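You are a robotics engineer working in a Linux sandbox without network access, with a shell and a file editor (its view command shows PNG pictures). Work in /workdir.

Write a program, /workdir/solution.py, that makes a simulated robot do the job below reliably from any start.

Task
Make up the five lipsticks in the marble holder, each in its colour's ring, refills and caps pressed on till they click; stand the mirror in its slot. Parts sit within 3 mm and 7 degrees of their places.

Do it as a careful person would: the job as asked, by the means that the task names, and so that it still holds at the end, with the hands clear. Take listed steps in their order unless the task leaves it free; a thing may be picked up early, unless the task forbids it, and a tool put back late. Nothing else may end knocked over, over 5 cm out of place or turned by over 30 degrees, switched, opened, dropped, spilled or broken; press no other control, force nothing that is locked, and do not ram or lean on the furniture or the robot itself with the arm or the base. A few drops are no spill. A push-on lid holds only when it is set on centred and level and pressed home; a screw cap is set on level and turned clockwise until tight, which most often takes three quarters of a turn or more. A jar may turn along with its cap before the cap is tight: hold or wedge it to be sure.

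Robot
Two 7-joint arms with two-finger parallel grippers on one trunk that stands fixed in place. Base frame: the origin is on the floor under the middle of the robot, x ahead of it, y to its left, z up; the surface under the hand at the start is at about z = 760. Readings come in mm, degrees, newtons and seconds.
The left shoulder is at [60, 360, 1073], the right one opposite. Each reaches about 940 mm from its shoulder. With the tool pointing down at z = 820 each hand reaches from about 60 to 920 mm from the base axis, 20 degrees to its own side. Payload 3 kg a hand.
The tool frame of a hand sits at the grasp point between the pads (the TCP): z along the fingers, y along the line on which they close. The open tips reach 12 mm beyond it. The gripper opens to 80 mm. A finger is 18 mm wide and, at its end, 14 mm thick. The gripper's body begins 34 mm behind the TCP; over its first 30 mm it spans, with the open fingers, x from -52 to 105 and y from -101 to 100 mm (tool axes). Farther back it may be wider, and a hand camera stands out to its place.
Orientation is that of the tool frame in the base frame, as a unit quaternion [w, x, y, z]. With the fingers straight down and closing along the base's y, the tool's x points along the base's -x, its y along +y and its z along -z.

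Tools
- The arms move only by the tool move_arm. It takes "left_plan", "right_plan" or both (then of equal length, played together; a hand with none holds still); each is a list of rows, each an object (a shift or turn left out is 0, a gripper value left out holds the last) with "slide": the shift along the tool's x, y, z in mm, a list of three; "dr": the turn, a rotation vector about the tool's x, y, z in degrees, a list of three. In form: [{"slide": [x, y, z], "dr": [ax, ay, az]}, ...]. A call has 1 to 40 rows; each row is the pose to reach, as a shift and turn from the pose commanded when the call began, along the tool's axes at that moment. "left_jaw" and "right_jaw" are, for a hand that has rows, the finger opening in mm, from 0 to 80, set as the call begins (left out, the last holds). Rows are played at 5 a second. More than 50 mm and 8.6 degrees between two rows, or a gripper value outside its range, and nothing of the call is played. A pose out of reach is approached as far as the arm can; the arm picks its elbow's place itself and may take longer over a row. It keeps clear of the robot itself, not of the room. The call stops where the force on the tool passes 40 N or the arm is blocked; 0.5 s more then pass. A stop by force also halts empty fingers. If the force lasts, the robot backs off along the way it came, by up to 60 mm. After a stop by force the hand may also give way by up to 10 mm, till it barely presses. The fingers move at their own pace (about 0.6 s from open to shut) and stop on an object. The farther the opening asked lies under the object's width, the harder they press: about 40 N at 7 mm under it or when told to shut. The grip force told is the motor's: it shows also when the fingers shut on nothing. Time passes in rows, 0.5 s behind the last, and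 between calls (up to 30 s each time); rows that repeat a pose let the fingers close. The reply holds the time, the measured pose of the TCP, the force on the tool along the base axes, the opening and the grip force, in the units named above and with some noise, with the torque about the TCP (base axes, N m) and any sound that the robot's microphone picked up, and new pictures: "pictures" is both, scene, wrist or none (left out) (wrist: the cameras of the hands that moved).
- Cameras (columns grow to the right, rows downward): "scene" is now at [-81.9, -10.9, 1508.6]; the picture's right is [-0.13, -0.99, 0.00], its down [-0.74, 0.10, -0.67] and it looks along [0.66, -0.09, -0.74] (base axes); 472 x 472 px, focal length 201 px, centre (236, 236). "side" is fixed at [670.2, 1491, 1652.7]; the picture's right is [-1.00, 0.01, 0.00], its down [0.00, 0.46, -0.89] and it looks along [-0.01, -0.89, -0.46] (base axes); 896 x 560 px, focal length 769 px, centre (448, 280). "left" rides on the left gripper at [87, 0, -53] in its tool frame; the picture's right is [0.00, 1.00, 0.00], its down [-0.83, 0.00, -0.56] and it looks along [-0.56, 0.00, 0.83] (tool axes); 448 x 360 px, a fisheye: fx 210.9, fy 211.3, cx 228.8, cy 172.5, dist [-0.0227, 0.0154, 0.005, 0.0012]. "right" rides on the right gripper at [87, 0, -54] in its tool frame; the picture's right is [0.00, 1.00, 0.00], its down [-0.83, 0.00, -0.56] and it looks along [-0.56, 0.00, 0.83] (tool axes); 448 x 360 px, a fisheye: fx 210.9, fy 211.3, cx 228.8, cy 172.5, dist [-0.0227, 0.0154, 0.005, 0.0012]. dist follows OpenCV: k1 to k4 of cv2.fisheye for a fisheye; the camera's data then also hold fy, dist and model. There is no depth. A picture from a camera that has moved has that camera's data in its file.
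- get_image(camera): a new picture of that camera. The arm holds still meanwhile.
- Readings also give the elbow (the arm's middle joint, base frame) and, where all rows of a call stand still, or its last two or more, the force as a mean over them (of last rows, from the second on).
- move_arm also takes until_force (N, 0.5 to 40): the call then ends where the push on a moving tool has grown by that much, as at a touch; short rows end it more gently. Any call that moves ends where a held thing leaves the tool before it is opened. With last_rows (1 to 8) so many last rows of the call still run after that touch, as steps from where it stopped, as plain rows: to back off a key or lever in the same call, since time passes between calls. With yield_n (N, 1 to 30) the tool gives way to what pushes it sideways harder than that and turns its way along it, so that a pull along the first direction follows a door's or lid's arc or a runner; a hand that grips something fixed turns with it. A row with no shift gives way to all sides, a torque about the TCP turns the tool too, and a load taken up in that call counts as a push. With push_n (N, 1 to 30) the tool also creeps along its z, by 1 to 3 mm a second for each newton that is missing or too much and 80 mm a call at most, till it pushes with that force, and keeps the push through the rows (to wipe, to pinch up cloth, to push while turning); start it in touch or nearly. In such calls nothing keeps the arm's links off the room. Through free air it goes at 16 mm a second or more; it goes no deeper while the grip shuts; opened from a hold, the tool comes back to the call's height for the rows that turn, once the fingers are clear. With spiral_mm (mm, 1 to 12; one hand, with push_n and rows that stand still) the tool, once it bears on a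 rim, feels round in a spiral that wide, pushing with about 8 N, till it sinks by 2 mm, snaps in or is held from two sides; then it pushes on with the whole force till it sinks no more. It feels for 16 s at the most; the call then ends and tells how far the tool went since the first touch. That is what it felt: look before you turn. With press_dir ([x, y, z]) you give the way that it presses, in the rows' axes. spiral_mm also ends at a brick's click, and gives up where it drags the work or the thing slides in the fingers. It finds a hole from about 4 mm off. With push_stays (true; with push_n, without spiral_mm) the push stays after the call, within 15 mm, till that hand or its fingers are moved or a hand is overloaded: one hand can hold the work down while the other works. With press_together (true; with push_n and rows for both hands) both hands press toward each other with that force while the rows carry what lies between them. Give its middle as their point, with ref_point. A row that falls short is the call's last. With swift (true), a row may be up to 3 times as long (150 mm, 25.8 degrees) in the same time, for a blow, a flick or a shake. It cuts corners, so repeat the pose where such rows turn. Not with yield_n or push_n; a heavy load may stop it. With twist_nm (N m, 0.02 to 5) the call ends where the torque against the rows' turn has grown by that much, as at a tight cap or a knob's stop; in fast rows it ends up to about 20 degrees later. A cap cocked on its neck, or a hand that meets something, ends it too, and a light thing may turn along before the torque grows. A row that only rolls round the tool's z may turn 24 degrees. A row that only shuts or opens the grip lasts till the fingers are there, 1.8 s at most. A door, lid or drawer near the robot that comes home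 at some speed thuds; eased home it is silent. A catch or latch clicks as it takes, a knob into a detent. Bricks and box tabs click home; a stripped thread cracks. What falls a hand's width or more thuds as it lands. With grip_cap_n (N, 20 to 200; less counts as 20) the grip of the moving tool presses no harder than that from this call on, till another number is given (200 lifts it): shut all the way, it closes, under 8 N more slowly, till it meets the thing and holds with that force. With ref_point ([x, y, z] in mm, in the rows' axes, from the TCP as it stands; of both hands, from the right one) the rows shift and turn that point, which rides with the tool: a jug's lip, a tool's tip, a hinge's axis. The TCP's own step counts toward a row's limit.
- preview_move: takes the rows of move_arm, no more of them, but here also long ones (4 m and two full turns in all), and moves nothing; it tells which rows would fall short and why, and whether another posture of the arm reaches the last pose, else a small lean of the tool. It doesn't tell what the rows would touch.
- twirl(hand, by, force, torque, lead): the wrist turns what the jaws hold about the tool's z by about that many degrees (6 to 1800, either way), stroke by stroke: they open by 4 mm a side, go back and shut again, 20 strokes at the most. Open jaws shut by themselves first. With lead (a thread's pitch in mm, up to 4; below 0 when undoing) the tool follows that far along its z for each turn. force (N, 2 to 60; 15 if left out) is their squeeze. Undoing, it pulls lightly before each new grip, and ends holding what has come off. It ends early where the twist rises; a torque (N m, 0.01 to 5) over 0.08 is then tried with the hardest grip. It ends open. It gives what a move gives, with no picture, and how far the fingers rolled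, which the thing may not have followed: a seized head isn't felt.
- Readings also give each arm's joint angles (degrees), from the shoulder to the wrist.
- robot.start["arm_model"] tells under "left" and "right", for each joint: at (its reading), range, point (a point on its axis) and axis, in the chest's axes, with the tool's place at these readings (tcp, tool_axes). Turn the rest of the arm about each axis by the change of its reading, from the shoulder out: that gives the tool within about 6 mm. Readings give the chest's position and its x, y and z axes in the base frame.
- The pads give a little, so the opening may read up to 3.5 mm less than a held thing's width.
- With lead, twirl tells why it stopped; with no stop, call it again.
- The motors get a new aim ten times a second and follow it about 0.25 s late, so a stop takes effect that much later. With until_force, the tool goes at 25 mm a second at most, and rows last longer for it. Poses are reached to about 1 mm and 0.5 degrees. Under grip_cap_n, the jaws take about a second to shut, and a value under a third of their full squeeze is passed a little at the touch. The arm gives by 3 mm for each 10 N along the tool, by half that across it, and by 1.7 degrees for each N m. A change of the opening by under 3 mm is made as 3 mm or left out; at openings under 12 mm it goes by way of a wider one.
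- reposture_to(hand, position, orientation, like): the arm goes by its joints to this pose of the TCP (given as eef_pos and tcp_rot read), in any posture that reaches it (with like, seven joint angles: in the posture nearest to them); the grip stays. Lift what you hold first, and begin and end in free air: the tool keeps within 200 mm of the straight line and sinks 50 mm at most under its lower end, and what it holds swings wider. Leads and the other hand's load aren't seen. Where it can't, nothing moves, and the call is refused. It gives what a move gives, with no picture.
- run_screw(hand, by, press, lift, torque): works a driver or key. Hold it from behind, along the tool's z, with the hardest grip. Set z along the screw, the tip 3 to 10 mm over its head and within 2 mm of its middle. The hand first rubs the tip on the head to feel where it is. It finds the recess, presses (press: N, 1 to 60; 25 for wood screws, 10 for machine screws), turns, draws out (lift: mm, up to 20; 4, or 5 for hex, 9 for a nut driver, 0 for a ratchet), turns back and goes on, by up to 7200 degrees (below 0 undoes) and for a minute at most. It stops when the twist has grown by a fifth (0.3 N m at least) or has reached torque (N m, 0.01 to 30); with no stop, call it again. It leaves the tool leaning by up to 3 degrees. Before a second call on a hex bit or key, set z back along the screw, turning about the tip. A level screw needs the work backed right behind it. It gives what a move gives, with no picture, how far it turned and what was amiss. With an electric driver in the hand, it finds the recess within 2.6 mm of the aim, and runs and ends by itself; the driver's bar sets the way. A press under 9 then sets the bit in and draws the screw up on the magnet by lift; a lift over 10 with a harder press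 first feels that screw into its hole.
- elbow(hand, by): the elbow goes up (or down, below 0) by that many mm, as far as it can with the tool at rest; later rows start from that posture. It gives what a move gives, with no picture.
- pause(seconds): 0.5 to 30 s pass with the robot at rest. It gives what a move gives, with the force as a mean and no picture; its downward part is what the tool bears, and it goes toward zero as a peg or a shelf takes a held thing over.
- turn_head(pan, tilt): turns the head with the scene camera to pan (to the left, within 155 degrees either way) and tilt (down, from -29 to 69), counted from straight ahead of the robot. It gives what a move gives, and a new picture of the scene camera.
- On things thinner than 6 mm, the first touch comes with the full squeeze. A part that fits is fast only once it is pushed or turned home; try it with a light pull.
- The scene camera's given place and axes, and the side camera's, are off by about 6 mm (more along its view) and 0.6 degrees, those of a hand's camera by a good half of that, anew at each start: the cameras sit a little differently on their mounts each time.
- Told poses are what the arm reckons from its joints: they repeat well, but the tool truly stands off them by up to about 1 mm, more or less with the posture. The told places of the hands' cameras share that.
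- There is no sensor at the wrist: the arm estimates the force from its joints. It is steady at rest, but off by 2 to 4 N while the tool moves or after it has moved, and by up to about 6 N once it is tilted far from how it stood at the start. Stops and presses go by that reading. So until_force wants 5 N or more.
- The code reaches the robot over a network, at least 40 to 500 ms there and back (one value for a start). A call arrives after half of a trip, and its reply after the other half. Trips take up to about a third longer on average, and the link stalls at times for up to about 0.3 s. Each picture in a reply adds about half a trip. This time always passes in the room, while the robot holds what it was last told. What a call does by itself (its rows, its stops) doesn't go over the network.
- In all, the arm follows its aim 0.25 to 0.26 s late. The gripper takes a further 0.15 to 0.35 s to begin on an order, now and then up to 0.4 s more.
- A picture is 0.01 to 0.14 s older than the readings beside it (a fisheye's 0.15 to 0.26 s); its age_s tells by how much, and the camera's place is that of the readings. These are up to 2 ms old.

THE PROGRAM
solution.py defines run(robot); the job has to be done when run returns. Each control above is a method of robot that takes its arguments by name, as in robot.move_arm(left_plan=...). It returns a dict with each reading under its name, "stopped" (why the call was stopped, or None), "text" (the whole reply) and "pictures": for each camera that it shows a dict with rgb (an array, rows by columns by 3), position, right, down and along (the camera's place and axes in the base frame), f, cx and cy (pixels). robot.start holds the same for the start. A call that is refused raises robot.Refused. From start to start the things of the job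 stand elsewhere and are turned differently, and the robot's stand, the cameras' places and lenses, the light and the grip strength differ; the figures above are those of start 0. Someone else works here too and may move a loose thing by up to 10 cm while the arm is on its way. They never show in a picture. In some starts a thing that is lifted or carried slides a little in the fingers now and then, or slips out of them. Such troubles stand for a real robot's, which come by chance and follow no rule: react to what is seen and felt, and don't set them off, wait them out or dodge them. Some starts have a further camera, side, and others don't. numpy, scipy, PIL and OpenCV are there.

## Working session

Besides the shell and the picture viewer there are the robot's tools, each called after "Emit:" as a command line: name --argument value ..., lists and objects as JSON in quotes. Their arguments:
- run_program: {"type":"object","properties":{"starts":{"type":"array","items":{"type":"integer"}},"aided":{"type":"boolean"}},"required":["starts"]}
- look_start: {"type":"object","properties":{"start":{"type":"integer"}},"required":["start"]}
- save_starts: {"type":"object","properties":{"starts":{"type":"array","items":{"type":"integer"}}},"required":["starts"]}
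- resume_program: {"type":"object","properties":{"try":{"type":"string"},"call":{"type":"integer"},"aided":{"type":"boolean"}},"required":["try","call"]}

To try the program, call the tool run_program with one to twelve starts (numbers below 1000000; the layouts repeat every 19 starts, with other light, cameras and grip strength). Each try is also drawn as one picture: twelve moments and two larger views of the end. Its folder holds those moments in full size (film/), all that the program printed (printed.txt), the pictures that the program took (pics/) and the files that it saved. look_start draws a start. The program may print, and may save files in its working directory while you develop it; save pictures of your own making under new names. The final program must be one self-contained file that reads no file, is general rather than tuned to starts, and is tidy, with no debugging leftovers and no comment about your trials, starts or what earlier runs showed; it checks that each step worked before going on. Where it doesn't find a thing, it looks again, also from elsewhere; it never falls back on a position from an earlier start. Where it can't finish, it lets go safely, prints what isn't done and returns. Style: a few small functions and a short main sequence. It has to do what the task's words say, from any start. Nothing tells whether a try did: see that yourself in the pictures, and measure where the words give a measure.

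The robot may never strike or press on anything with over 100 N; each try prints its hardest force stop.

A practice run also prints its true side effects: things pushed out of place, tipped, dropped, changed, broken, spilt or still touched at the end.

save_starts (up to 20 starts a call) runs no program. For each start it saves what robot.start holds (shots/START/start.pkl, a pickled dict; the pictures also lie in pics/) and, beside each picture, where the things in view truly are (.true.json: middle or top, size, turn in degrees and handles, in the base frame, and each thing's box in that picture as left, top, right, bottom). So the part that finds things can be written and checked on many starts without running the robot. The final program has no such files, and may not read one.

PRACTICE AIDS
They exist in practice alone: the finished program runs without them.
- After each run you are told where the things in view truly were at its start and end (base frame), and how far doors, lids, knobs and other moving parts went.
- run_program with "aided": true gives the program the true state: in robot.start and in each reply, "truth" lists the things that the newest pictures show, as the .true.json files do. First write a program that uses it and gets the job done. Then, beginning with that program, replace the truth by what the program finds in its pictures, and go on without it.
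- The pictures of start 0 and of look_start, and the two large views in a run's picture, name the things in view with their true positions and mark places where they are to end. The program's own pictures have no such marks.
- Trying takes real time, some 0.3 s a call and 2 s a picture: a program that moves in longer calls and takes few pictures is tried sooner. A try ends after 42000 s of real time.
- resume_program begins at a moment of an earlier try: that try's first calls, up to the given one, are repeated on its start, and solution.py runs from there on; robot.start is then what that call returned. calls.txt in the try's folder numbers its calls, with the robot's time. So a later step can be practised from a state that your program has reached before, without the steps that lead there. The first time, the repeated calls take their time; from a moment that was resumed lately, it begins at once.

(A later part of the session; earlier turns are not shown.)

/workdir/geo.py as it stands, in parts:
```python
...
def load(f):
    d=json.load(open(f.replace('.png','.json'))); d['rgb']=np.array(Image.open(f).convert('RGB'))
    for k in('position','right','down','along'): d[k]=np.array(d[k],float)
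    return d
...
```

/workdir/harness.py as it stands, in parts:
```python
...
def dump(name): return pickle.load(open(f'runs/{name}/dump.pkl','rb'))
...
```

```bash
cd /workdir && cat src/e_scene.py src/f_arm.py src/g_plan.py; cat t_scene.py t_plan.py harness.py
```

```text
# ---------------------------------------------------------------- the scene

HOLDER_HALF = np.array([117.5, 42.5])
VOXEL = 4.0
PLOT = grid(np.arange(160, 1000, VOXEL), np.arange(-800, 720, VOXEL), [0])[:, :, 0]
LEVELS = np.arange(TABLE + 3, 1100, 2 * VOXEL)
FAR = 15.0


def bare_floor(view, trays):
    """The pixels that show the table, a tray or a known thing."""
    rays = view.eye.rays @ view.axes
    spots = view.origin + rays * (TABLE - view.origin[2]) / np.minimum(rays[..., 2:], -0.05)
    wood = (np.linalg.norm(cv2.GaussianBlur(view.chroma, (0, 0), 1) - WOOD, axis=-1) < 0.08) & (view.valid > 0)
    wood &= view.light > np.median(view.light[wood]) - 0.4
    return view.valid * np.any([wood, view.free == 0] + [depth_in(tray, spots) > -5 for tray in trays], 0)


def clutter_heights(views, cells, trays):
    """How high unknown things may reach over each cell: up to where the views see the floor past them."""
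    masks = [np.dstack([view.valid, bare_floor(view, trays)]) for view in views]
    seen, free = np.moveaxis([sum(view.sample(mask, at_level(cells, z)) for view, mask in zip(views, masks))
                              for z in LEVELS[LEVELS < 1040]], -1, 0)
    solid, height = free < 0.4 + 0.12 * seen, LEVELS[:len(seen), None, None] - TABLE
    rooted = ndimage.binary_opening(solid & (np.cumsum(~solid, 0) <= 2) & (seen > 0.5), np.ones((2, 2, 2)))
    rooted = np.max(rooted * height, 0) * rooted[0]
    # Tall things may overhang within their footprint, and of mirror-like things only the top shows.
    rooted = np.minimum(ndimage.grey_dilation(ndimage.grey_opening(rooted, 3), (5, 21)), 4 * rooted)
    tops = ndimage.binary_opening(solid & (seen > 3.5) & (height < 100), np.ones((1, 3, 3)))
    beside_tall = ndimage.maximum_filter(rooted, 21) > 200
    return np.maximum(rooted, np.max(tops * height, 0) * ~beside_tall)


class Scene:
    """What is known of the things on the table."""

    def __init__(self):
        self.holder = self.middle = self.mirror = None
        self.trays, self.stands = {}, {}
        self.parts, self.placed = [], []
        self.heights, self.clutter = np.zeros(PLOT.shape[:2]), None

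    def seat(self, kind, colour):
        """The part as it is to sit in the holder."""
        ring = place(self.holder, RINGS)[list(COLOURS).index(colour)]
        return Part(kind, colour, at_height(ring, SEATS[kind] + PROFILES[kind][-1][1] / 2), UP)

    def hide_fixtures(self, views):
        """Leave the holder, what sits in it and the mirror out of these views."""
        for view in views:
            view.free = view.valid.copy()
            hide(view, place(self.holder, grid([-112, 112], [-32, 12], [HOLDER_TOP]).reshape(-1, 3)))
            if self.mirror is not None:
                hide(view, mirror_outline(self.mirror, TRAY_FLOOR))
        for kind, colour in self.placed:
            hide_part(views, self.seat(kind, colour), 2)

    def map_clutter(self, views, sign):
        """Renew the map of all other things on one side of the table."""
        for view in views:
            hide(view, place(self.holder, grid(*[[-h - 2, h + 2] for h in HOLDER_HALF], [TABLE, HOLDER_TOP]).reshape(-1, 3)))
        for part in self.parts:
            hide_part(views, part, 3)
        side = sign * (PLOT[0, :, 1] - self.middle[1]) > 0
        self.heights[:, side] = clutter_heights(views, PLOT[:, side], self.trays.values())
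        self.heights *= np.all([depth_in(tray, PLOT) < -6 for tray in self.trays.values()], 0)
        self.heights *= depth_in(self.holder, PLOT, HOLDER_HALF) < -12
        solid = LEVELS[:, None, None] - TABLE <= self.heights
        size = [2 * VOXEL, VOXEL, VOXEL]
        self.clutter = ndimage.distance_transform_edt(~solid, size) - ndimage.distance_transform_edt(solid, size)

    def clutter_gap(self, points):
        index = (points - PLOT[0, 0] - LEVELS[0] * UP) / [VOXEL, VOXEL, 2 * VOXEL]
        return ndimage.map_coordinates(self.clutter, np.moveaxis(index[..., [2, 0, 1]], -1, 0), order=1, mode="nearest")

    def blocks(self):
        """The upright fixtures: pose, half sizes, corner radius and top of each."""
        yield self.holder, HOLDER_HALF, 0, HOLDER_TOP
        for side, tray in self.trays.items():
            yield from ((at_height(spot, 0), (9, 9), 9, STAND_TOP) for spot in place(tray, self.stands[side]))
        if self.mirror is not None:
            yield self.mirror, (MIRROR_HALF, 2.5), 0, TRAY_FLOOR + MIRROR_HEIGHT
            yield self.mirror, (45, 9), 0, TRAY_FLOOR + 16

    def gap(self, points, without=None):
        """The distance of these points from the nearest known thing above the floor, up to FAR."""
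        flat = points.reshape(-1, 3)
        gaps = np.full(len(flat), FAR)

        def add(centre, reach, top, gap):
            near = np.flatnonzero(flat[:, 2] < top + FAR)
            near = near[np.hypot(*(flat[near, :2] - centre[:2]).T) < reach + FAR]
            gaps[near] = np.minimum(gaps[near], gap(flat[near]))
        for tray in self.trays.values():
            add(tray, 150, TRAY_RIM, lambda p: beyond(abs(depth_in(tray, p) - 2) - 2, p[:, 2] - TRAY_RIM))
        for pose, half, corner, top in self.blocks():
            add(pose, np.hypot(*half), top, lambda p: beyond(-depth_in(pose, p, half, corner), p[:, 2] - top))
        for part in self.parts + [self.seat(*name) for name in self.placed]:
            if part is not without:
                add(part.centre, 30, part.centre[2] + half_height(part.kind, part.axis[2]), part.gap)
        return gaps.reshape(points.shape[:-1])

    def identify(self, kind):
        """The loose parts of one kind, by the colour that each must have."""
        colours = [colour for colour in COLOURS if (kind, colour) not in self.placed]
        parts = [part for part in self.parts if part.kind == kind]

        def misfit(part, colour):
            hue = (bearing(part.chroma) - bearing(COLOURS[colour])) / 9
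            purity = np.log(max(part.chroma[0], 0.01) / (COLOURS[colour][0] + 0.04)) / 0.16
            doubt = max(1 - part.quality / (0.4 if abs(part.axis[2]) > 0.9 else 0.6), 0)
            return hue ** 2 + purity ** 2 + 25 * doubt
        cost = [[misfit(part, colour) for part in parts] + [18] * 5 for colour in colours]
        return {colours[i]: parts[j] for i, j in zip(*linear_sum_assignment(cost)) if j < len(parts)}


# ---------------------------------------------------------------- the arms

def attitude(yaw, lean=(0, 0)):
    """The tool's axes: fingers down but leaning toward the base's x and y; at yaw 0 the camera faces away."""
    return turn([lean[1], -lean[0], 0]) @ turn([0, 0, yaw]) @ np.diag([-1.0, 1, -1])


def yaw_and_lean(axes):
    z = axes[:, 2]
    lean = unit(z[:2]) * np.degrees(np.arctan2(np.hypot(z[0], z[1]), -z[2]))
    return -bearing(attitude(0, lean).T @ axes[:, 0]), lean


class Arm:
    """One arm, moved along straight lines, with its wrist camera."""

    def __init__(self, robot, side):
        self.robot, self.side, self.sign, self.eye = robot, side, 1 if side == "left" else -1, Eye()
        self.shoulder = np.array([60, 360 * self.sign, 1073.0])
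        self.read(robot.start, True)

    def read(self, reply, resync):
        w, x, y, z = reply[f"{self.side}_tcp_rot"]
        self.reply, self.opening = reply, reply[f"{self.side}_opening"]
        self.position = np.array(reply[f"{self.side}_eef_pos"], float)
        self.axes = Rotation.from_quat([x, y, z, w]).as_matrix()
        self.force = np.array(reply.get(f"{self.side}_mean force", reply[f"{self.side}_contact_force"]), float)
        if resync:
            self.aim, self.aim_axes = self.position, self.axes

    def wrist_turn(self, position, yaw):
        """The yaw in the middle of the wrist's range at a position, and how far this yaw is from it."""
        middle = bearing(position - self.shoulder) - 45 * self.sign
        return middle, (yaw - middle + 180) % 360 - 180

    def path(self, start, end, step):
        """Poses from one pose to another, with the wrist turning the way that its range allows."""
        (yaw0, lean0), (yaw1, lean1) = yaw_and_lean(start[1]), yaw_and_lean(end[1])
        yaw0, yaw1 = sum(self.wrist_turn(start[0], yaw0)), sum(self.wrist_turn(end[0], yaw1))
        if abs((yaw1 - yaw0 + 180) % 360 - 180) < 8:
            yaw1 = yaw0 + (yaw1 - yaw0 + 180) % 360 - 180
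        turned = np.hypot(yaw1 - yaw0, np.linalg.norm(lean1 - lean0))
        count = int(np.ceil(max(np.linalg.norm(end[0] - start[0]) / step, turned / 8, 1)))
        return [(start[0] + t * (end[0] - start[0]), attitude(yaw0 + t * (yaw1 - yaw0), lean0 + t * (lean1 - lean0)))
                for t in np.arange(1, count + 1) / count]

    def rows(self, poses):
        return [{"slide": list(self.aim_axes.T @ (position - self.aim)),
                 "dr": list(Rotation.from_matrix(self.aim_axes.T @ axes).as_rotvec(degrees=True))}
                for position, axes in poses]

    def move(self, position=None, axes=None, step=35, hold=0, jaw=None, **options):
        """Go straight to a pose. True if nothing stopped the hand."""
        end = (self.aim if position is None else np.array(position, float), self.aim_axes if axes is None else axes)
        poses = self.path((self.aim, self.aim_axes), end, step) + [end] * hold
        if jaw is not None:
            options[f"{self.side}_jaw"] = float(np.clip(jaw, 0, 80))
        for first in range(0, len(poses), 40):
            chunk = poses[first:first + 40]
            reply = self.robot.move_arm(**{f"{self.side}_plan": self.rows(chunk)}, **options)
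            self.aim, self.aim_axes = chunk[-1]
            self.read(reply, bool(reply["stopped"]))
            if np.linalg.norm(self.position - self.aim) > 3 + np.linalg.norm(self.force):
                self.read(reply, True)
            if reply["stopped"]:
                return False
        return True

    def reaches(self, *poses):
        """Whether the arm can go through these poses from where it is."""
        stops = [(self.aim, self.aim_axes), *poses]
        path = [pose for a, b in zip(stops, stops[1:]) for pose in self.path(a, b, 45)[::-1][::3][::-1]]
        return "every row is in reach" in self.robot.preview_move(**{f"{self.side}_plan": self.rows(path)})["text"]

    def look(self, position=None, axes=None, jaw=None):
        self.move(position, axes, hold=2, jaw=jaw, pictures="wrist")
        return View(self.reply["pictures"][self.side], self.eye, self.opening)


# ---------------------------------------------------------------- planning

def mirrored(points):
    return np.vstack([points, np.multiply(points, [1, -1, 1])])


# The hand's outline in the tool frame; a finger's y counts from its pad.
FINGER = np.vstack([grid([-9, -4.5, 0, 4.5, 9], [0, 3.5, 7, 10.5, 14], [12]).reshape(-1, 3),
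                    grid([-9, 9], [0, 7], [5, -2, -9, -17, -25]).reshape(-1, 3),
                    [(x, y, z) for x in (-9, 0, 9) for y, z in ((14, 6), (14, -1), (14, -8), (21, -16), (28, -25))]])
BODY = np.vstack([[(k * x, y, z) for x, z in ((0, -35), (15, -35), (23, -55), (30, -75)) for k in (-1, 1) if x or k > 0
                   for y in np.linspace(-101, 101, 25)],
                  grid([-52, -44, -36, -28], [-16, -8, 0, 8, 16], [-44]).reshape(-1, 3),
                  [(x, y, z) for x, z in ((50, -74), (63, -68), (75, -60), (84, -54), (93, -48), (99, -57), (105, -66),
                                          (96, -86), (-52, -64), (-52, -84)) for y in (-14, 0, 14)],
                  grid([-25, 25], [-101, 101], [-100]).reshape(-1, 3),
                  np.vstack([52 * CIRCLE[::3] - z * UP for z in range(107, 300, 30)])])
WRIST = np.vstack([68 * CIRCLE[::3] + z * UP for z in (-45, 0, 45)])
PAD = grid([-9, 9], [0], [-8, 12]).reshape(-1, 3)
# The stretch of each part that takes a grip, and the height that parts the giving fingers from the taking ones.
GRIPS = {"case": (0, 30, 20), "refill": (9, 28, 18), "cap": (0, 54, 28)}


@dataclass
class Grasp:
    position: np.ndarray
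    axes: np.ndarray
    opening: float
    score: float


def in_base(positions, axes, local):
    return positions[..., None, :] + local @ np.swapaxes(axes, -1, -2)


def fingers(openings):
    return mirrored(FINGER) + np.multiply.outer(openings, mirrored(0 * FINGER + [0, 0.5, 0]))


def body_room(scene, arm, positions, axes):
    """For each pose, the room left around the gripper's body, its camera and the wrist."""
    points = in_base(positions, axes, BODY)
    joint = positions - 210 * axes[..., 2]
    wrist = (joint + 88 * unit(at_level(arm.shoulder - joint, 0)))[..., None, :] + WRIST
    known = np.minimum(scene.gap(points), points[..., 2] - TRAY_FLOOR).min(-1)
    return np.minimum(known, scene.clutter_gap(np.concatenate([points, wrist], -2)).min(-1) - 2) - 3


def finger_room(scene, positions, axes, openings, without=None):
    points = in_base(positions, axes, fingers(openings))
    floor = points[..., 2] - floor_at(scene.trays.values(), positions)[..., None]
    return np.minimum.reduce([scene.gap(points, without), scene.clutter_gap(points) + 3, floor + 0.7]).min(-1)


def grasp_poses(part, rows):
    """Tool poses for rows of: spin about the part's axis, pitch from along it, height on it, offset across it."""
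    first = unit(np.cross(part.axis, [0, 1, 0] if abs(part.axis[2]) > 0.9 else UP))
    spun = np.column_stack([first, np.cross(part.axis, first), part.axis]) @ turn(rows[:, :1] * UP)
    axes = spun @ turn(rows[:, 1:2] * [0, 1, 0]) @ attitude(0)
    return part.point(rows[:, 2]) + rows[:, 3:4] * spun[..., 0], axes


def grip_score(arm, part, use, rows, banned):
    """How good these grips are in free air, for a part that is to go 'in', be 'passed' on or be 'moved'."""
    positions, axes = grasp_poses(part, rows)
    low, high, split = GRIPS[part.kind]
    line = (part.point(np.arange(low + 0.5, high)) - positions[:, None]) @ axes
    bite = ramp(np.minimum(9 - abs(line[..., 0]), 10 - abs(line[..., 2] - 2)), -2, 4).sum(-1)
    pad = (in_base(positions, axes, PAD) - part.point(0)) @ part.axis
    lean = np.degrees(np.arccos(np.clip(-axes[:, 2, 2], -1, 1)))
    twist = abs(arm.wrist_turn(part.centre, bearing(-axes[..., 0].T))[1])
    excess = [lean - 32, twist + 0.8 * lean - 150, 10 * (1.5 - bite)]
    if use == "in":
        excess += [abs(rows[:, 1]) - 24, 5 * (abs(rows[:, 3]) - 0.5), 5 * (split - pad.min(-1)), 5 * (5 - bite)]
    if use == "passed":
        excess += [rows[:, 1] + 88, -160 - rows[:, 1], 5 * (pad.max(-1) - split + 1), 5 * (3.5 - bite)]
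    repeats = sum(np.einsum("nij,ij->n", axes, other) > 2.94 for other in banned)
    return 1.5 * np.log(np.clip(bite, 0.1, 12) / 12) - (lean / 25) ** 2 - (twist / 170) ** 4 - 10 * repeats \
        - 2 * np.maximum(excess, 0).sum(0)


def room_score(scene, arm, part, rows):
    """How clear of other things the hand stays as it comes to these grips and shuts."""
    positions, axes = grasp_poses(part, rows)
    play = np.clip(rows[:, 4], 1, 6)
    near = np.minimum.reduce([finger_room(scene, positions, axes, 0 * play + 2 * part.radius, part)] +
                             [finger_room(scene, positions - back * axes[..., 2], axes, 2 * (part.radius + play), part)
                              for back in (0, 8, 18)])
    wide = np.minimum(*(body_room(scene, arm, positions - back * axes[..., 2], axes) for back in (0, 20)))
    return -risk(near / 1.3) - risk(wide / 4) - risk(play / 1.3) - 0.02 * abs(rows[:, 4] - play)


def risk(room):
    return 4 * np.exp(-np.maximum(room, 0)) + 8 * np.maximum(-room, 0)


def plan_grasp(scene, arm, part, use, banned=()):
    """The best grasp of a part for a use; a score above -6 or so makes it worth a try."""
    rng = np.random.default_rng(0)
    pitch, offset = {"in": ((-24, 24), 0.5), "passed": ((-160, -88), 14), "moved": ((-180, 180), 14)}[use]
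    rows = rng.uniform([0, pitch[0], -5, -offset, 1.5], [360, pitch[1], part.length + 5, offset, 5], (60000, 5))
    rows = rows[grasp_poses(part, rows)[1][:, 2, 2] < -0.84][:8000]
    grip = grip_score(arm, part, use, rows, banned)
    rows = rows[grip > -6][:350]
    if not len(rows):
        return Grasp(part.centre, attitude(0), 0, -np.inf)

    def score(rows):
        return grip_score(arm, part, use, rows, banned) + room_score(scene, arm, part, rows)
    row, best = max((refine(score, start, [5, 4, 2, min(offset, 1.5), 0.7], 9, 20)
                     for start in rows[np.argsort(-score(rows))[:3]]), key=lambda fit: fit[1])
    positions, axes = grasp_poses(part, row[None])
    return Grasp(positions[0], axes[0], 2 * (part.radius + np.clip(row[4], 1, 6)), best)
from harness import *
def one(s):
    t=time.time(); sc=Scene()
    for side,k in(('left',1),('right',-1)):
        V,H,T=views_of(s,side); sc.holder=sc.middle=H
        cells=grid(np.arange(250,900,CELL),H[1]+np.sort(k*np.arange(0,620,CELL)),[0])[:,:,0]
        sc.trays[side],q=search_tray(V,cells)
        if k<0: sc.mirror,q=search_mirror(V,cells)
        sc.hide_fixtures(V)
        sc.parts+=find_parts(V,cells,depth_in(sc.trays[side],cells)>-130,[sc.trays[side]])
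        sc.stands[side]=search_stands(V,sc.trays[side])
        sc.map_clutter(V,k)
    row=[]
    for kind in PROFILES:
        I=sc.identify(kind)
        for c in COLOURS:
            n=f'{c} lipstick {kind}'
            if c not in I: row.append('MISS '+n)
            elif n in T and np.linalg.norm(I[c].centre-T[n]['centre'])>4: row.append('%s off %.1f'%(n,np.linalg.norm(I[c].centre-T[n]['centre'])))
    print(s,'%.0fs'%(time.time()-t),len(sc.parts),[len(v) for v in sc.stands.values()],*row,flush=True)
    sc.clutter=sc.clutter.astype(np.float32)
    pickle.dump(sc,open(f'data/scene{s}.pkl','wb'))
import multiprocessing as mp
with mp.Pool(2) as P: P.map(one,starts(),1)
from harness import *
class R: start={f'{s}_{k}':v for s in('left','right') for k,v in dict(tcp_rot=[0,0,1,0],opening=80,eef_pos=[0,0,0],contact_force=[0,0,0]).items()}
ARMS={s:Arm(R,s) for s in('left','right')}
def desc(sc,arm,p,g):
    return '%.1f(l%.0f f%.1f b%.0f w%.0f)'%(g.score,np.degrees(np.arccos(-g.axes[2,2])),finger_room(sc,g.position[None],g.axes[None],np.array([g.opening]),p)[0],body_room(sc,arm,g.position[None],g.axes[None])[0],g.opening-2*p.radius)
def one(s):
    t=time.time(); sc=pickle.load(open(f'data/scene{s}.pkl','rb')); row=[]; n=0
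    for kind in PROFILES:
        I=sc.identify(kind)
        while I:
            G={}
            for c,p in I.items():
                arm=ARMS['left' if p.centre[1]>sc.middle[1] else 'right']
                G[c]=plan_grasp(sc,arm,p,'in' if p.axis[2]>.9 else 'passed'),arm; n+=1
                if G[c][0].score>-3: break
            c=max(G,key=lambda c:G[c][0].score); g,arm=G[c]; p=I.pop(c)
            if g.score<-3.5:
                m=plan_grasp(sc,arm,p,'moved'); n+=1
                row.append(f"{c[:3]}-{kind}{'^' if p.axis[2]>.9 else ''} {desc(sc,arm,p,g)}"+(f' mv {desc(sc,arm,p,m)}' if m.score<-3 else ' mv ok'))
            sc.parts.remove(p); sc.placed.append((kind,c))
    print(s,'%.1fs/plan'%((time.time()-t)/n),*row,sep='; ',flush=True)
if __name__=='__main__':
  import multiprocessing as mp
  with mp.Pool(2) as P: P.map(one,starts(),1)
from sol import *
from mos import data
import time,pickle,sys,geo
np.set_printoptions(suppress=True,linewidth=200)
def dump(name): return pickle.load(open(f'runs/{name}/dump.pkl','rb'))
def views_of(s,side):
    d=dump(f'{13 if s<10 else 14:03d}_start{s}'); eye=Eye(); eye.mount,eye.white,H=d['state'][side]
    P=[p for p in d['pics'] if p['side']==side][-11:]
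    return [View(p,eye,p['opening']) for p in P[:1]+P[4:]],H,data(s)['truth']
def cam(v): return dict(v.picture,position=v.origin,right=v.axes[0],down=v.axes[1],along=v.axes[2])
def starts(): return list(map(int,sys.argv[1:])) or range(19)
```

```bash
cd /workdir; cat t_hard.py t_dump.py mos.py geo.py; ls runs runs/013_start0
```

```text
from harness import *
L="""0 brown refill;0 pink refill;0 purple cap;1 brown refill;1 orange refill;1 pink refill;2 red refill;2 pink cap;3 red refill;3 brown refill;4 orange refill;4 purple cap;5 pink refill;5 purple refill;5 pink cap;7 orange refill;8 red refill;8 pink cap;10 orange refill;10 red refill;10 brown cap;11 purple cap;11 pink cap;12 pink refill;12 purple cap;12 orange cap;13 orange refill;13 pink refill;13 red refill;13 brown refill;14 purple refill;16 orange refill;17 pink cap;17 orange refill;18 red refill;18 orange refill"""
ims=[]
for item in L.split(';'):
    s,c,k=item.split(); s=int(s); sc=pickle.load(open(f'data/scene{s}.pkl','rb')); p=sc.identify(k)[c]
    V=views_of(s,'left' if p.centre[1]>sc.middle[1] else 'right')[0]
    v=min([v for v in V if v.sample(v.valid,p.centre+60*CIRCLE).mean()>.9] or V,key=lambda v:np.linalg.norm((v.origin-p.centre)[:2]))
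    cells=p.centre+grid(np.arange(-105,105,.7),np.arange(-105,105,.7),[0])[:,:,0]
    im=v.sample(v.picture['rgb'],at_level(cells,770)); cv2.circle(im,(150,150),3,(0,255,0),-1); cv2.putText(im,item,(3,15),0,.55,(0,255,0),2); ims.append(im)
geo.save(ims,'v/a.png',6)
import pickle,sys,geo,cv2,numpy as np
d=pickle.load(open(f'runs/{sys.argv[1]}/dump.pkl','rb'))
idx=list(map(int,sys.argv[2:]))
ims=[]
for i in idx:
    im=d['pics'][i]['rgb'].copy(); cv2.putText(im,str(i),(3,15),0,.6,(0,255,0),2); ims.append(im)
geo.save(ims,'v/a.png',4 if len(ims)>4 else len(ims))
from geo import *
import pickle,sys
def data(s): return pickle.load(open(f'data/{s}.pkl','rb'))
if __name__=='__main__':
  ims=[]
  for s in map(int,sys.argv[1:]):
    d=data(s); m=np.array(d['truth']['two-sided mirror']['centre'])
    row=[]
    for side,cy in(('right',m[1]),('left',m[1]+620)):
        o=np.array([m[0]-50,cy,770])
        v=min([v for v in d['views'] if v['tag']=='survey' and v['side']==side],key=lambda v:np.linalg.norm(v['position']-o+[60,0,0]))
        im=ortho(v,o,[0,1,0],[1,0,0],(-190,200),(-135,150),0.9,0); cv2.putText(im,str(s),(3,15),0,.6,(0,255,0),2); ims.append(im)
  save(ims,'v/a.png',4)
import numpy as np, cv2, json
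from PIL import Image
def load(f):
    d=json.load(open(f.replace('.png','.json'))); d['rgb']=np.array(Image.open(f).convert('RGB'))
    for k in('position','right','down','along'): d[k]=np.array(d[k],float)
    return d
def project(c,P):
    q=(np.asarray(P,float)-c['position'])@np.array([c['right'],c['down'],c['along']]).T
    if c.get('model')=='fisheye':
        r=np.hypot(q[...,0],q[...,1])+1e-9; t=np.arctan2(r,q[...,2]); k=c['dist']
        s=t*(1+t**2*(k[0]+t**2*(k[1]+t**2*(k[2]+t**2*k[3]))))/r
    else: s=1/q[...,2]
    return np.stack([c['f']*q[...,0]*s+c['cx'],c.get('fy',c['f'])*q[...,1]*s+c['cy']],-1)
def ortho(c,o,u,v,ur,vr,res,grid=10,off=0.0):
    o,u,v=[np.array(a,float) for a in(o,u,v)]
    U,V=np.meshgrid(np.arange(*ur,res),np.arange(*vr,res))
    px=(project(c,o+U[...,None]*u+V[...,None]*v)+off).astype(np.float32)
    im=cv2.remap(c['rgb'],px[...,0],px[...,1],cv2.INTER_CUBIC)
    if grid:
        ov=im.copy()
        for a in range(int(np.ceil(ur[0]/grid))*grid,int(ur[1]),grid):
            x=int(round((a-ur[0])/res)); cv2.line(ov,(x,0),(x,im.shape[0]),(0,255,255),1)
            cv2.putText(im,str(a),(x+1,10),0,.35,(0,255,0)); cv2.putText(ov,str(a),(x+1,10),0,.35,(0,255,0))
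        for a in range(int(np.ceil(vr[0]/grid))*grid,int(vr[1]),grid):
            y=int(round((a-vr[0])/res)); cv2.line(ov,(0,y),(im.shape[1],y),(0,255,255),1)
            cv2.putText(im,str(a),(0,y-1),0,.35,(0,255,0)); cv2.putText(ov,str(a),(0,y-1),0,.35,(0,255,0))
        im=cv2.addWeighted(im,.72,ov,.28,0)
    return im
def save(ims,f,cols=None):
    if not isinstance(ims,list): ims=[ims]
    cols=cols or len(ims)
    h=max(i.shape[0] for i in ims);w=max(i.shape[1] for i in ims)
    W=np.zeros((h*((len(ims)+cols-1)//cols),w*cols,3),np.uint8)
    for i,m in enumerate(ims):
        if m.ndim==2: m=np.dstack([m]*3)
        W[(i//cols)*h:(i//cols)*h+m.shape[0],(i%cols)*w:(i%cols)*w+m.shape[1]]=m
    Image.fromarray(W).save(f)
def rays(c,px):
    px=np.asarray(px,float)
    x=(px[...,0]-c['cx'])/c['f']; y=(px[...,1]-c['cy'])/c.get('fy',c['f'])
    if c.get('model')=='fisheye':
        d=np.hypot(x,y)+1e-9; t=d.copy(); k=c['dist']
        for _ in range(8): t=d/(1+t**2*(k[0]+t**2*(k[1]+t**2*(k[2]+t**2*k[3]))))
        q=np.stack([x/d*np.sin(t),y/d*np.sin(t),np.cos(t)],-1)
    else: q=np.stack([x,y,np.ones_like(x)],-1)
    return q@np.array([c['right'],c['down'],c['along']])
def onplane(c,px,z):
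    d=rays(c,px); return c['position']+d*((z-c['position'][2])/d[...,2])[...,None]
runs:
002_start1
003_start0
004_start0
005_start0
005_start15
005_start7
006_start0
007_start0
007_start1
007_start2
007_start3
007_start4
007_start5
007_start6
007_start7
007_start8
007_start9
008_start10
008_start11
008_start12
008_start13
008_start14
008_start15
008_start16
008_start17
008_start18
009_start13
010_start2
011_start2
012_start2
013_start0
013_start1
013_start2
013_start3
013_start4
013_start5
013_start6
013_start7
013_start8
013_start9
014_start10
014_start11
014_start12
014_start13
014_start14
014_start15
014_start16
014_start17
014_start18

runs/013_start0:
calls.txt
dump.pkl
film
film.png
log.txt
pics
printed.txt
solution.py
```

View /workdir/start0/pics/000_side.png

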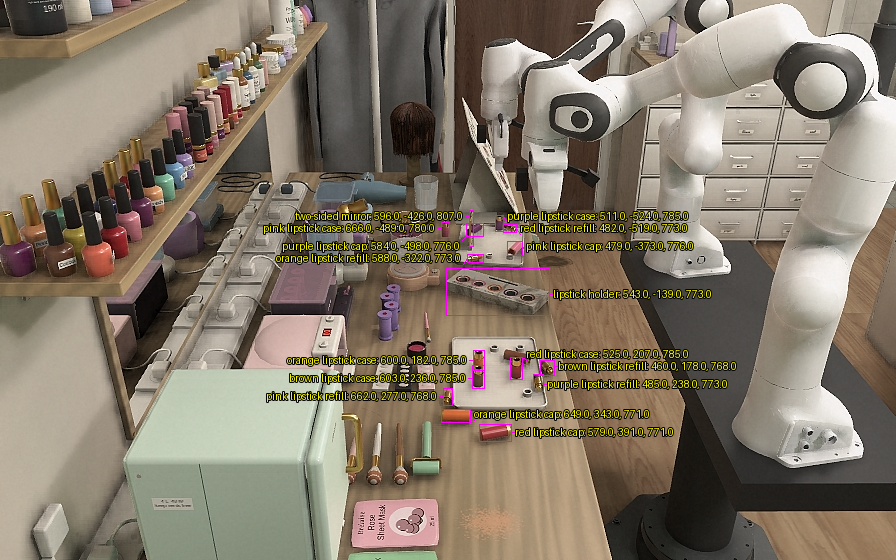

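```bash
cd /workdir && export OMP_NUM_THREADS=1 OPENBLAS_NUM_THREADS=1 && cat > t_x.py <<'E'
from harness import *
for s in range(19):
    d=dump(f'{13 if s<10 else 14:03d}_start{s}'); sc=pickle.load(open(f'data/scene{s}.pkl','rb'))
    L,R=d['state']['left'][2],d['state']['right'][2]
    print(s,L.round(1),(R-L).round(1),sc.trays['left'].round(),sc.trays['right'].round(),sc.mirror.round())
E
python3 t_x.py; grep -h -A1 "^  #[0-9]* .*pic0" runs/01[34]*/log.txt | grep -v '#' | grep -v '^--' | awk '{print $NF}' | xargs; grep -rh -i "in reach\|fall short" runs/*/log.txt runs/*/printed.txt 2>/dev/null | cut -c1-300 | head -5; head -c 1500 runs/013_start2/log.txt
```

```text
0 [ 542.9 -138.2  147.5] [ 0.5 -1.1 -0.1] [563. 190.  -0.] [ 540. -420.   -7.] [ 596. -427.   83.]
1 [531.3  24.  268.6] [ 0.1 -1.5  0.1] [513. 340.  -0.] [ 492. -275.    0.] [ 548. -275.   90.]
2 [506.9  45.3 163.9] [0.7 1.3 0.1] [526. 318.  -3.] [ 514. -329.    0.] [ 569. -330.   90.]
3 [ 481.3 -135.7  110.5] [-0.3 -1.   0.2] [513. 190.  -1.] [ 512. -431.   -0.] [ 567. -431.   90.]
4 [588.9 -66.   85.6] [-0.1  0.5  0.6] [614. 239.  -0.] [ 614. -379.    0.] [ 669. -380.   90.]
5 [460.1 -13.1  15.5] [ 0.6 -0.2  0.1] [455. 213.  -0.] [ 463. -379.    0.] [ 519. -381.   90.]
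6 [ 585.  -102.6  286.5] [0.3 0.4 0.3] [559. 173.   1.] [ 585. -412.    7.] [ 641. -405.   97.]
7 [451.2  41.4 272.9] [-0.1  0.9  0.1] [461. 339.  -4.] [ 462. -279.    0.] [ 518. -279.   90.]
8 [486.3 -90.   97.9] [-1.5  1.3  0.3] [438. 184.  -0.] [ 472. -422.   -1.] [ 528. -424.   89.]
9 [686.3 -59.3 282.3] [1.1 1.6 0.3] [712. 240.   0.] [ 718. -350.    1.] [ 773. -348.   91.]
10 [ 514.8 -105.   257.1] [-1.1  0.7  0.8] [513. 188.  -0.] [ 511. -430.    0.] [ 567. -430.   90.]
11 [645.6 -33.8  89.4] [ 0.1 -1.2 -0.2] [654. 304.  -1.] [ 663. -330.    0.] [ 718. -330.   90.]
12 [518.1 -33.9 301.1] [-0.6 -0.4  0.3] [563. 290.  -1.] [ 569. -322.    5.] [ 624. -317.   96.]
13 [449.4  65.6 348.5] [ 1.5 -0.4  0.3] [463. 291.   0.] [ 451. -297.   -5.] [ 506. -303.   85.]
14 [480.4  62.3  83.3] [-0.7  0.9 -0.3] [524. 347.  -1.] [ 511. -278.   -0.] [ 567. -280.   89.]
15 [430.5  -6.5  82.1] [ 1.4 -0.2 -0.5] [396. 288.  -1.] [ 410. -292.   -4.] [ 465. -297.   86.]
16 [568.2 -15.3 280.4] [0.1 0.3 0.2] [582. 324.  -0.] [ 562. -330.   -0.] [ 618. -330.   90.]
17 [ 463.4 -115.7   58.7] [ 0.8 -0.3 -0.2] [451. 180.  -4.] [ 473. -423.    5.] [ 529. -419.   95.]
18 [ 475.8 -111.4  100.5] [ 1.  -1.3 -0.1] [468. 213.  -0.] [ 462. -430.   -0.] [ 518. -431.   90.]
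0.88 0.93 1.0 1.0 1.0 0.91 0.99 0.95 1.0 0.86 0.9 0.94 0.99 0.79 1.0 0.98 0.97 1.0 0.93
{'stopped': None, 'text': 'every row is in reach', 'every row is in reach': '', 'pictures': {}}
{'stopped': None, 'text': 'every row is in reach', 'every row is in reach': '', 'pictures': {}}
{'stopped': None, 'text': 'every row is in reach', 'every row is in reach': '', 'pictures': {}}
  #1  t1.0 l 2 [547.6, 254.9, 1079.8] F [1.5, 1.4, -0.3] w 80.0 0.0 q [  7  -9   5 127   1  61  12] 
  #2  t2.3 l 3 [479.8, 329.7, 1080.2] F [-0.1, 1.5, 0.9] w 80.0 0.0 q [  4 -23   0 141   0  62   4] 
  #3  t3.2 r 1 [563.0, -288.3, 1080.2] F [-0.4, 1.0, 0.3] w 80.0 0.1 q [  5  -7   3 125   0  62   8] 
  #4  t4.5 r 3 [479.7, -330.1, 1079.6] F [0.9, 1.0, 1.0] w 80.0 0.0 q [  3 -23   1 141   0  61   4] 
  #5  t7.5 l 12 [539.7, 0.0, 1039.9] F [0.3, 0.8, -0.5] w 80.0 0.1 q [ 19  11  19 110  -4  60  40] pic0 
[506.  44. 164.] 1.0
  #6  t9.5 l 5 [505.8, 43.8, 990.0] F [1.8, 2.1, -0.2] w 80.0 0.1 q [ 17   6  18 125  -2  50  37] pic1 
  #7  t11.4 l 6 [506.1, 43.8, 890.0] F [1.6, 1.4, 0.7] w 80.0 0.0 q [ 21  16  14 128  -6  37  70] pic2 
  #8  t14.6 l 12 [506.0, 43.6, 890.4] F [0.9, 2.3, -0.2] w 80.0 0.0 q [ 10  17  25 128 -12  37  -6] pic3 
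  #9  t17.8 l 12 [505.8, 43.8, 890.3] F [1.0, 2.4, -0.9] w 80.0 0.1 q [ -2  20  37 127 -19  39 -81] pic4 
[506.86  45.26 163.87] 0.17 [-0.93 -1.79  1.51  0.25 -0.44 -0.32]
  #10  t19.5 l 3 [505.5, 43.9, 979.8] F [1.8, 0.2, -0.7] w 80.0 0.0 q [ -6   8  42 125  -8  49 -89] 
  #11  t21.7 l 7 [566.0, 193.5, 979.4] F [0.3, 0.9, 0.6] w 80.0 0.2 q [ -19    5   37  128   -4   48 -149] pic5 
  #12  t24.0 l 8 [566.0, 373.7, 1010.3] F [1.1, 1.4, -0.8] w 80.0 0.1 q [ -28   -3   26  132    2   51 -173] pic6 
  #13  t27.2 l 12 [526.4, 313.7, 1000.5] F [0.7, 1.7, -0.7] w 80.0 0.0 q [-31 -10  37 139   8  49 -90] pic7 
  #14  t30.8 l 14 [576.3, 293.8, 979.9] F [0.
```

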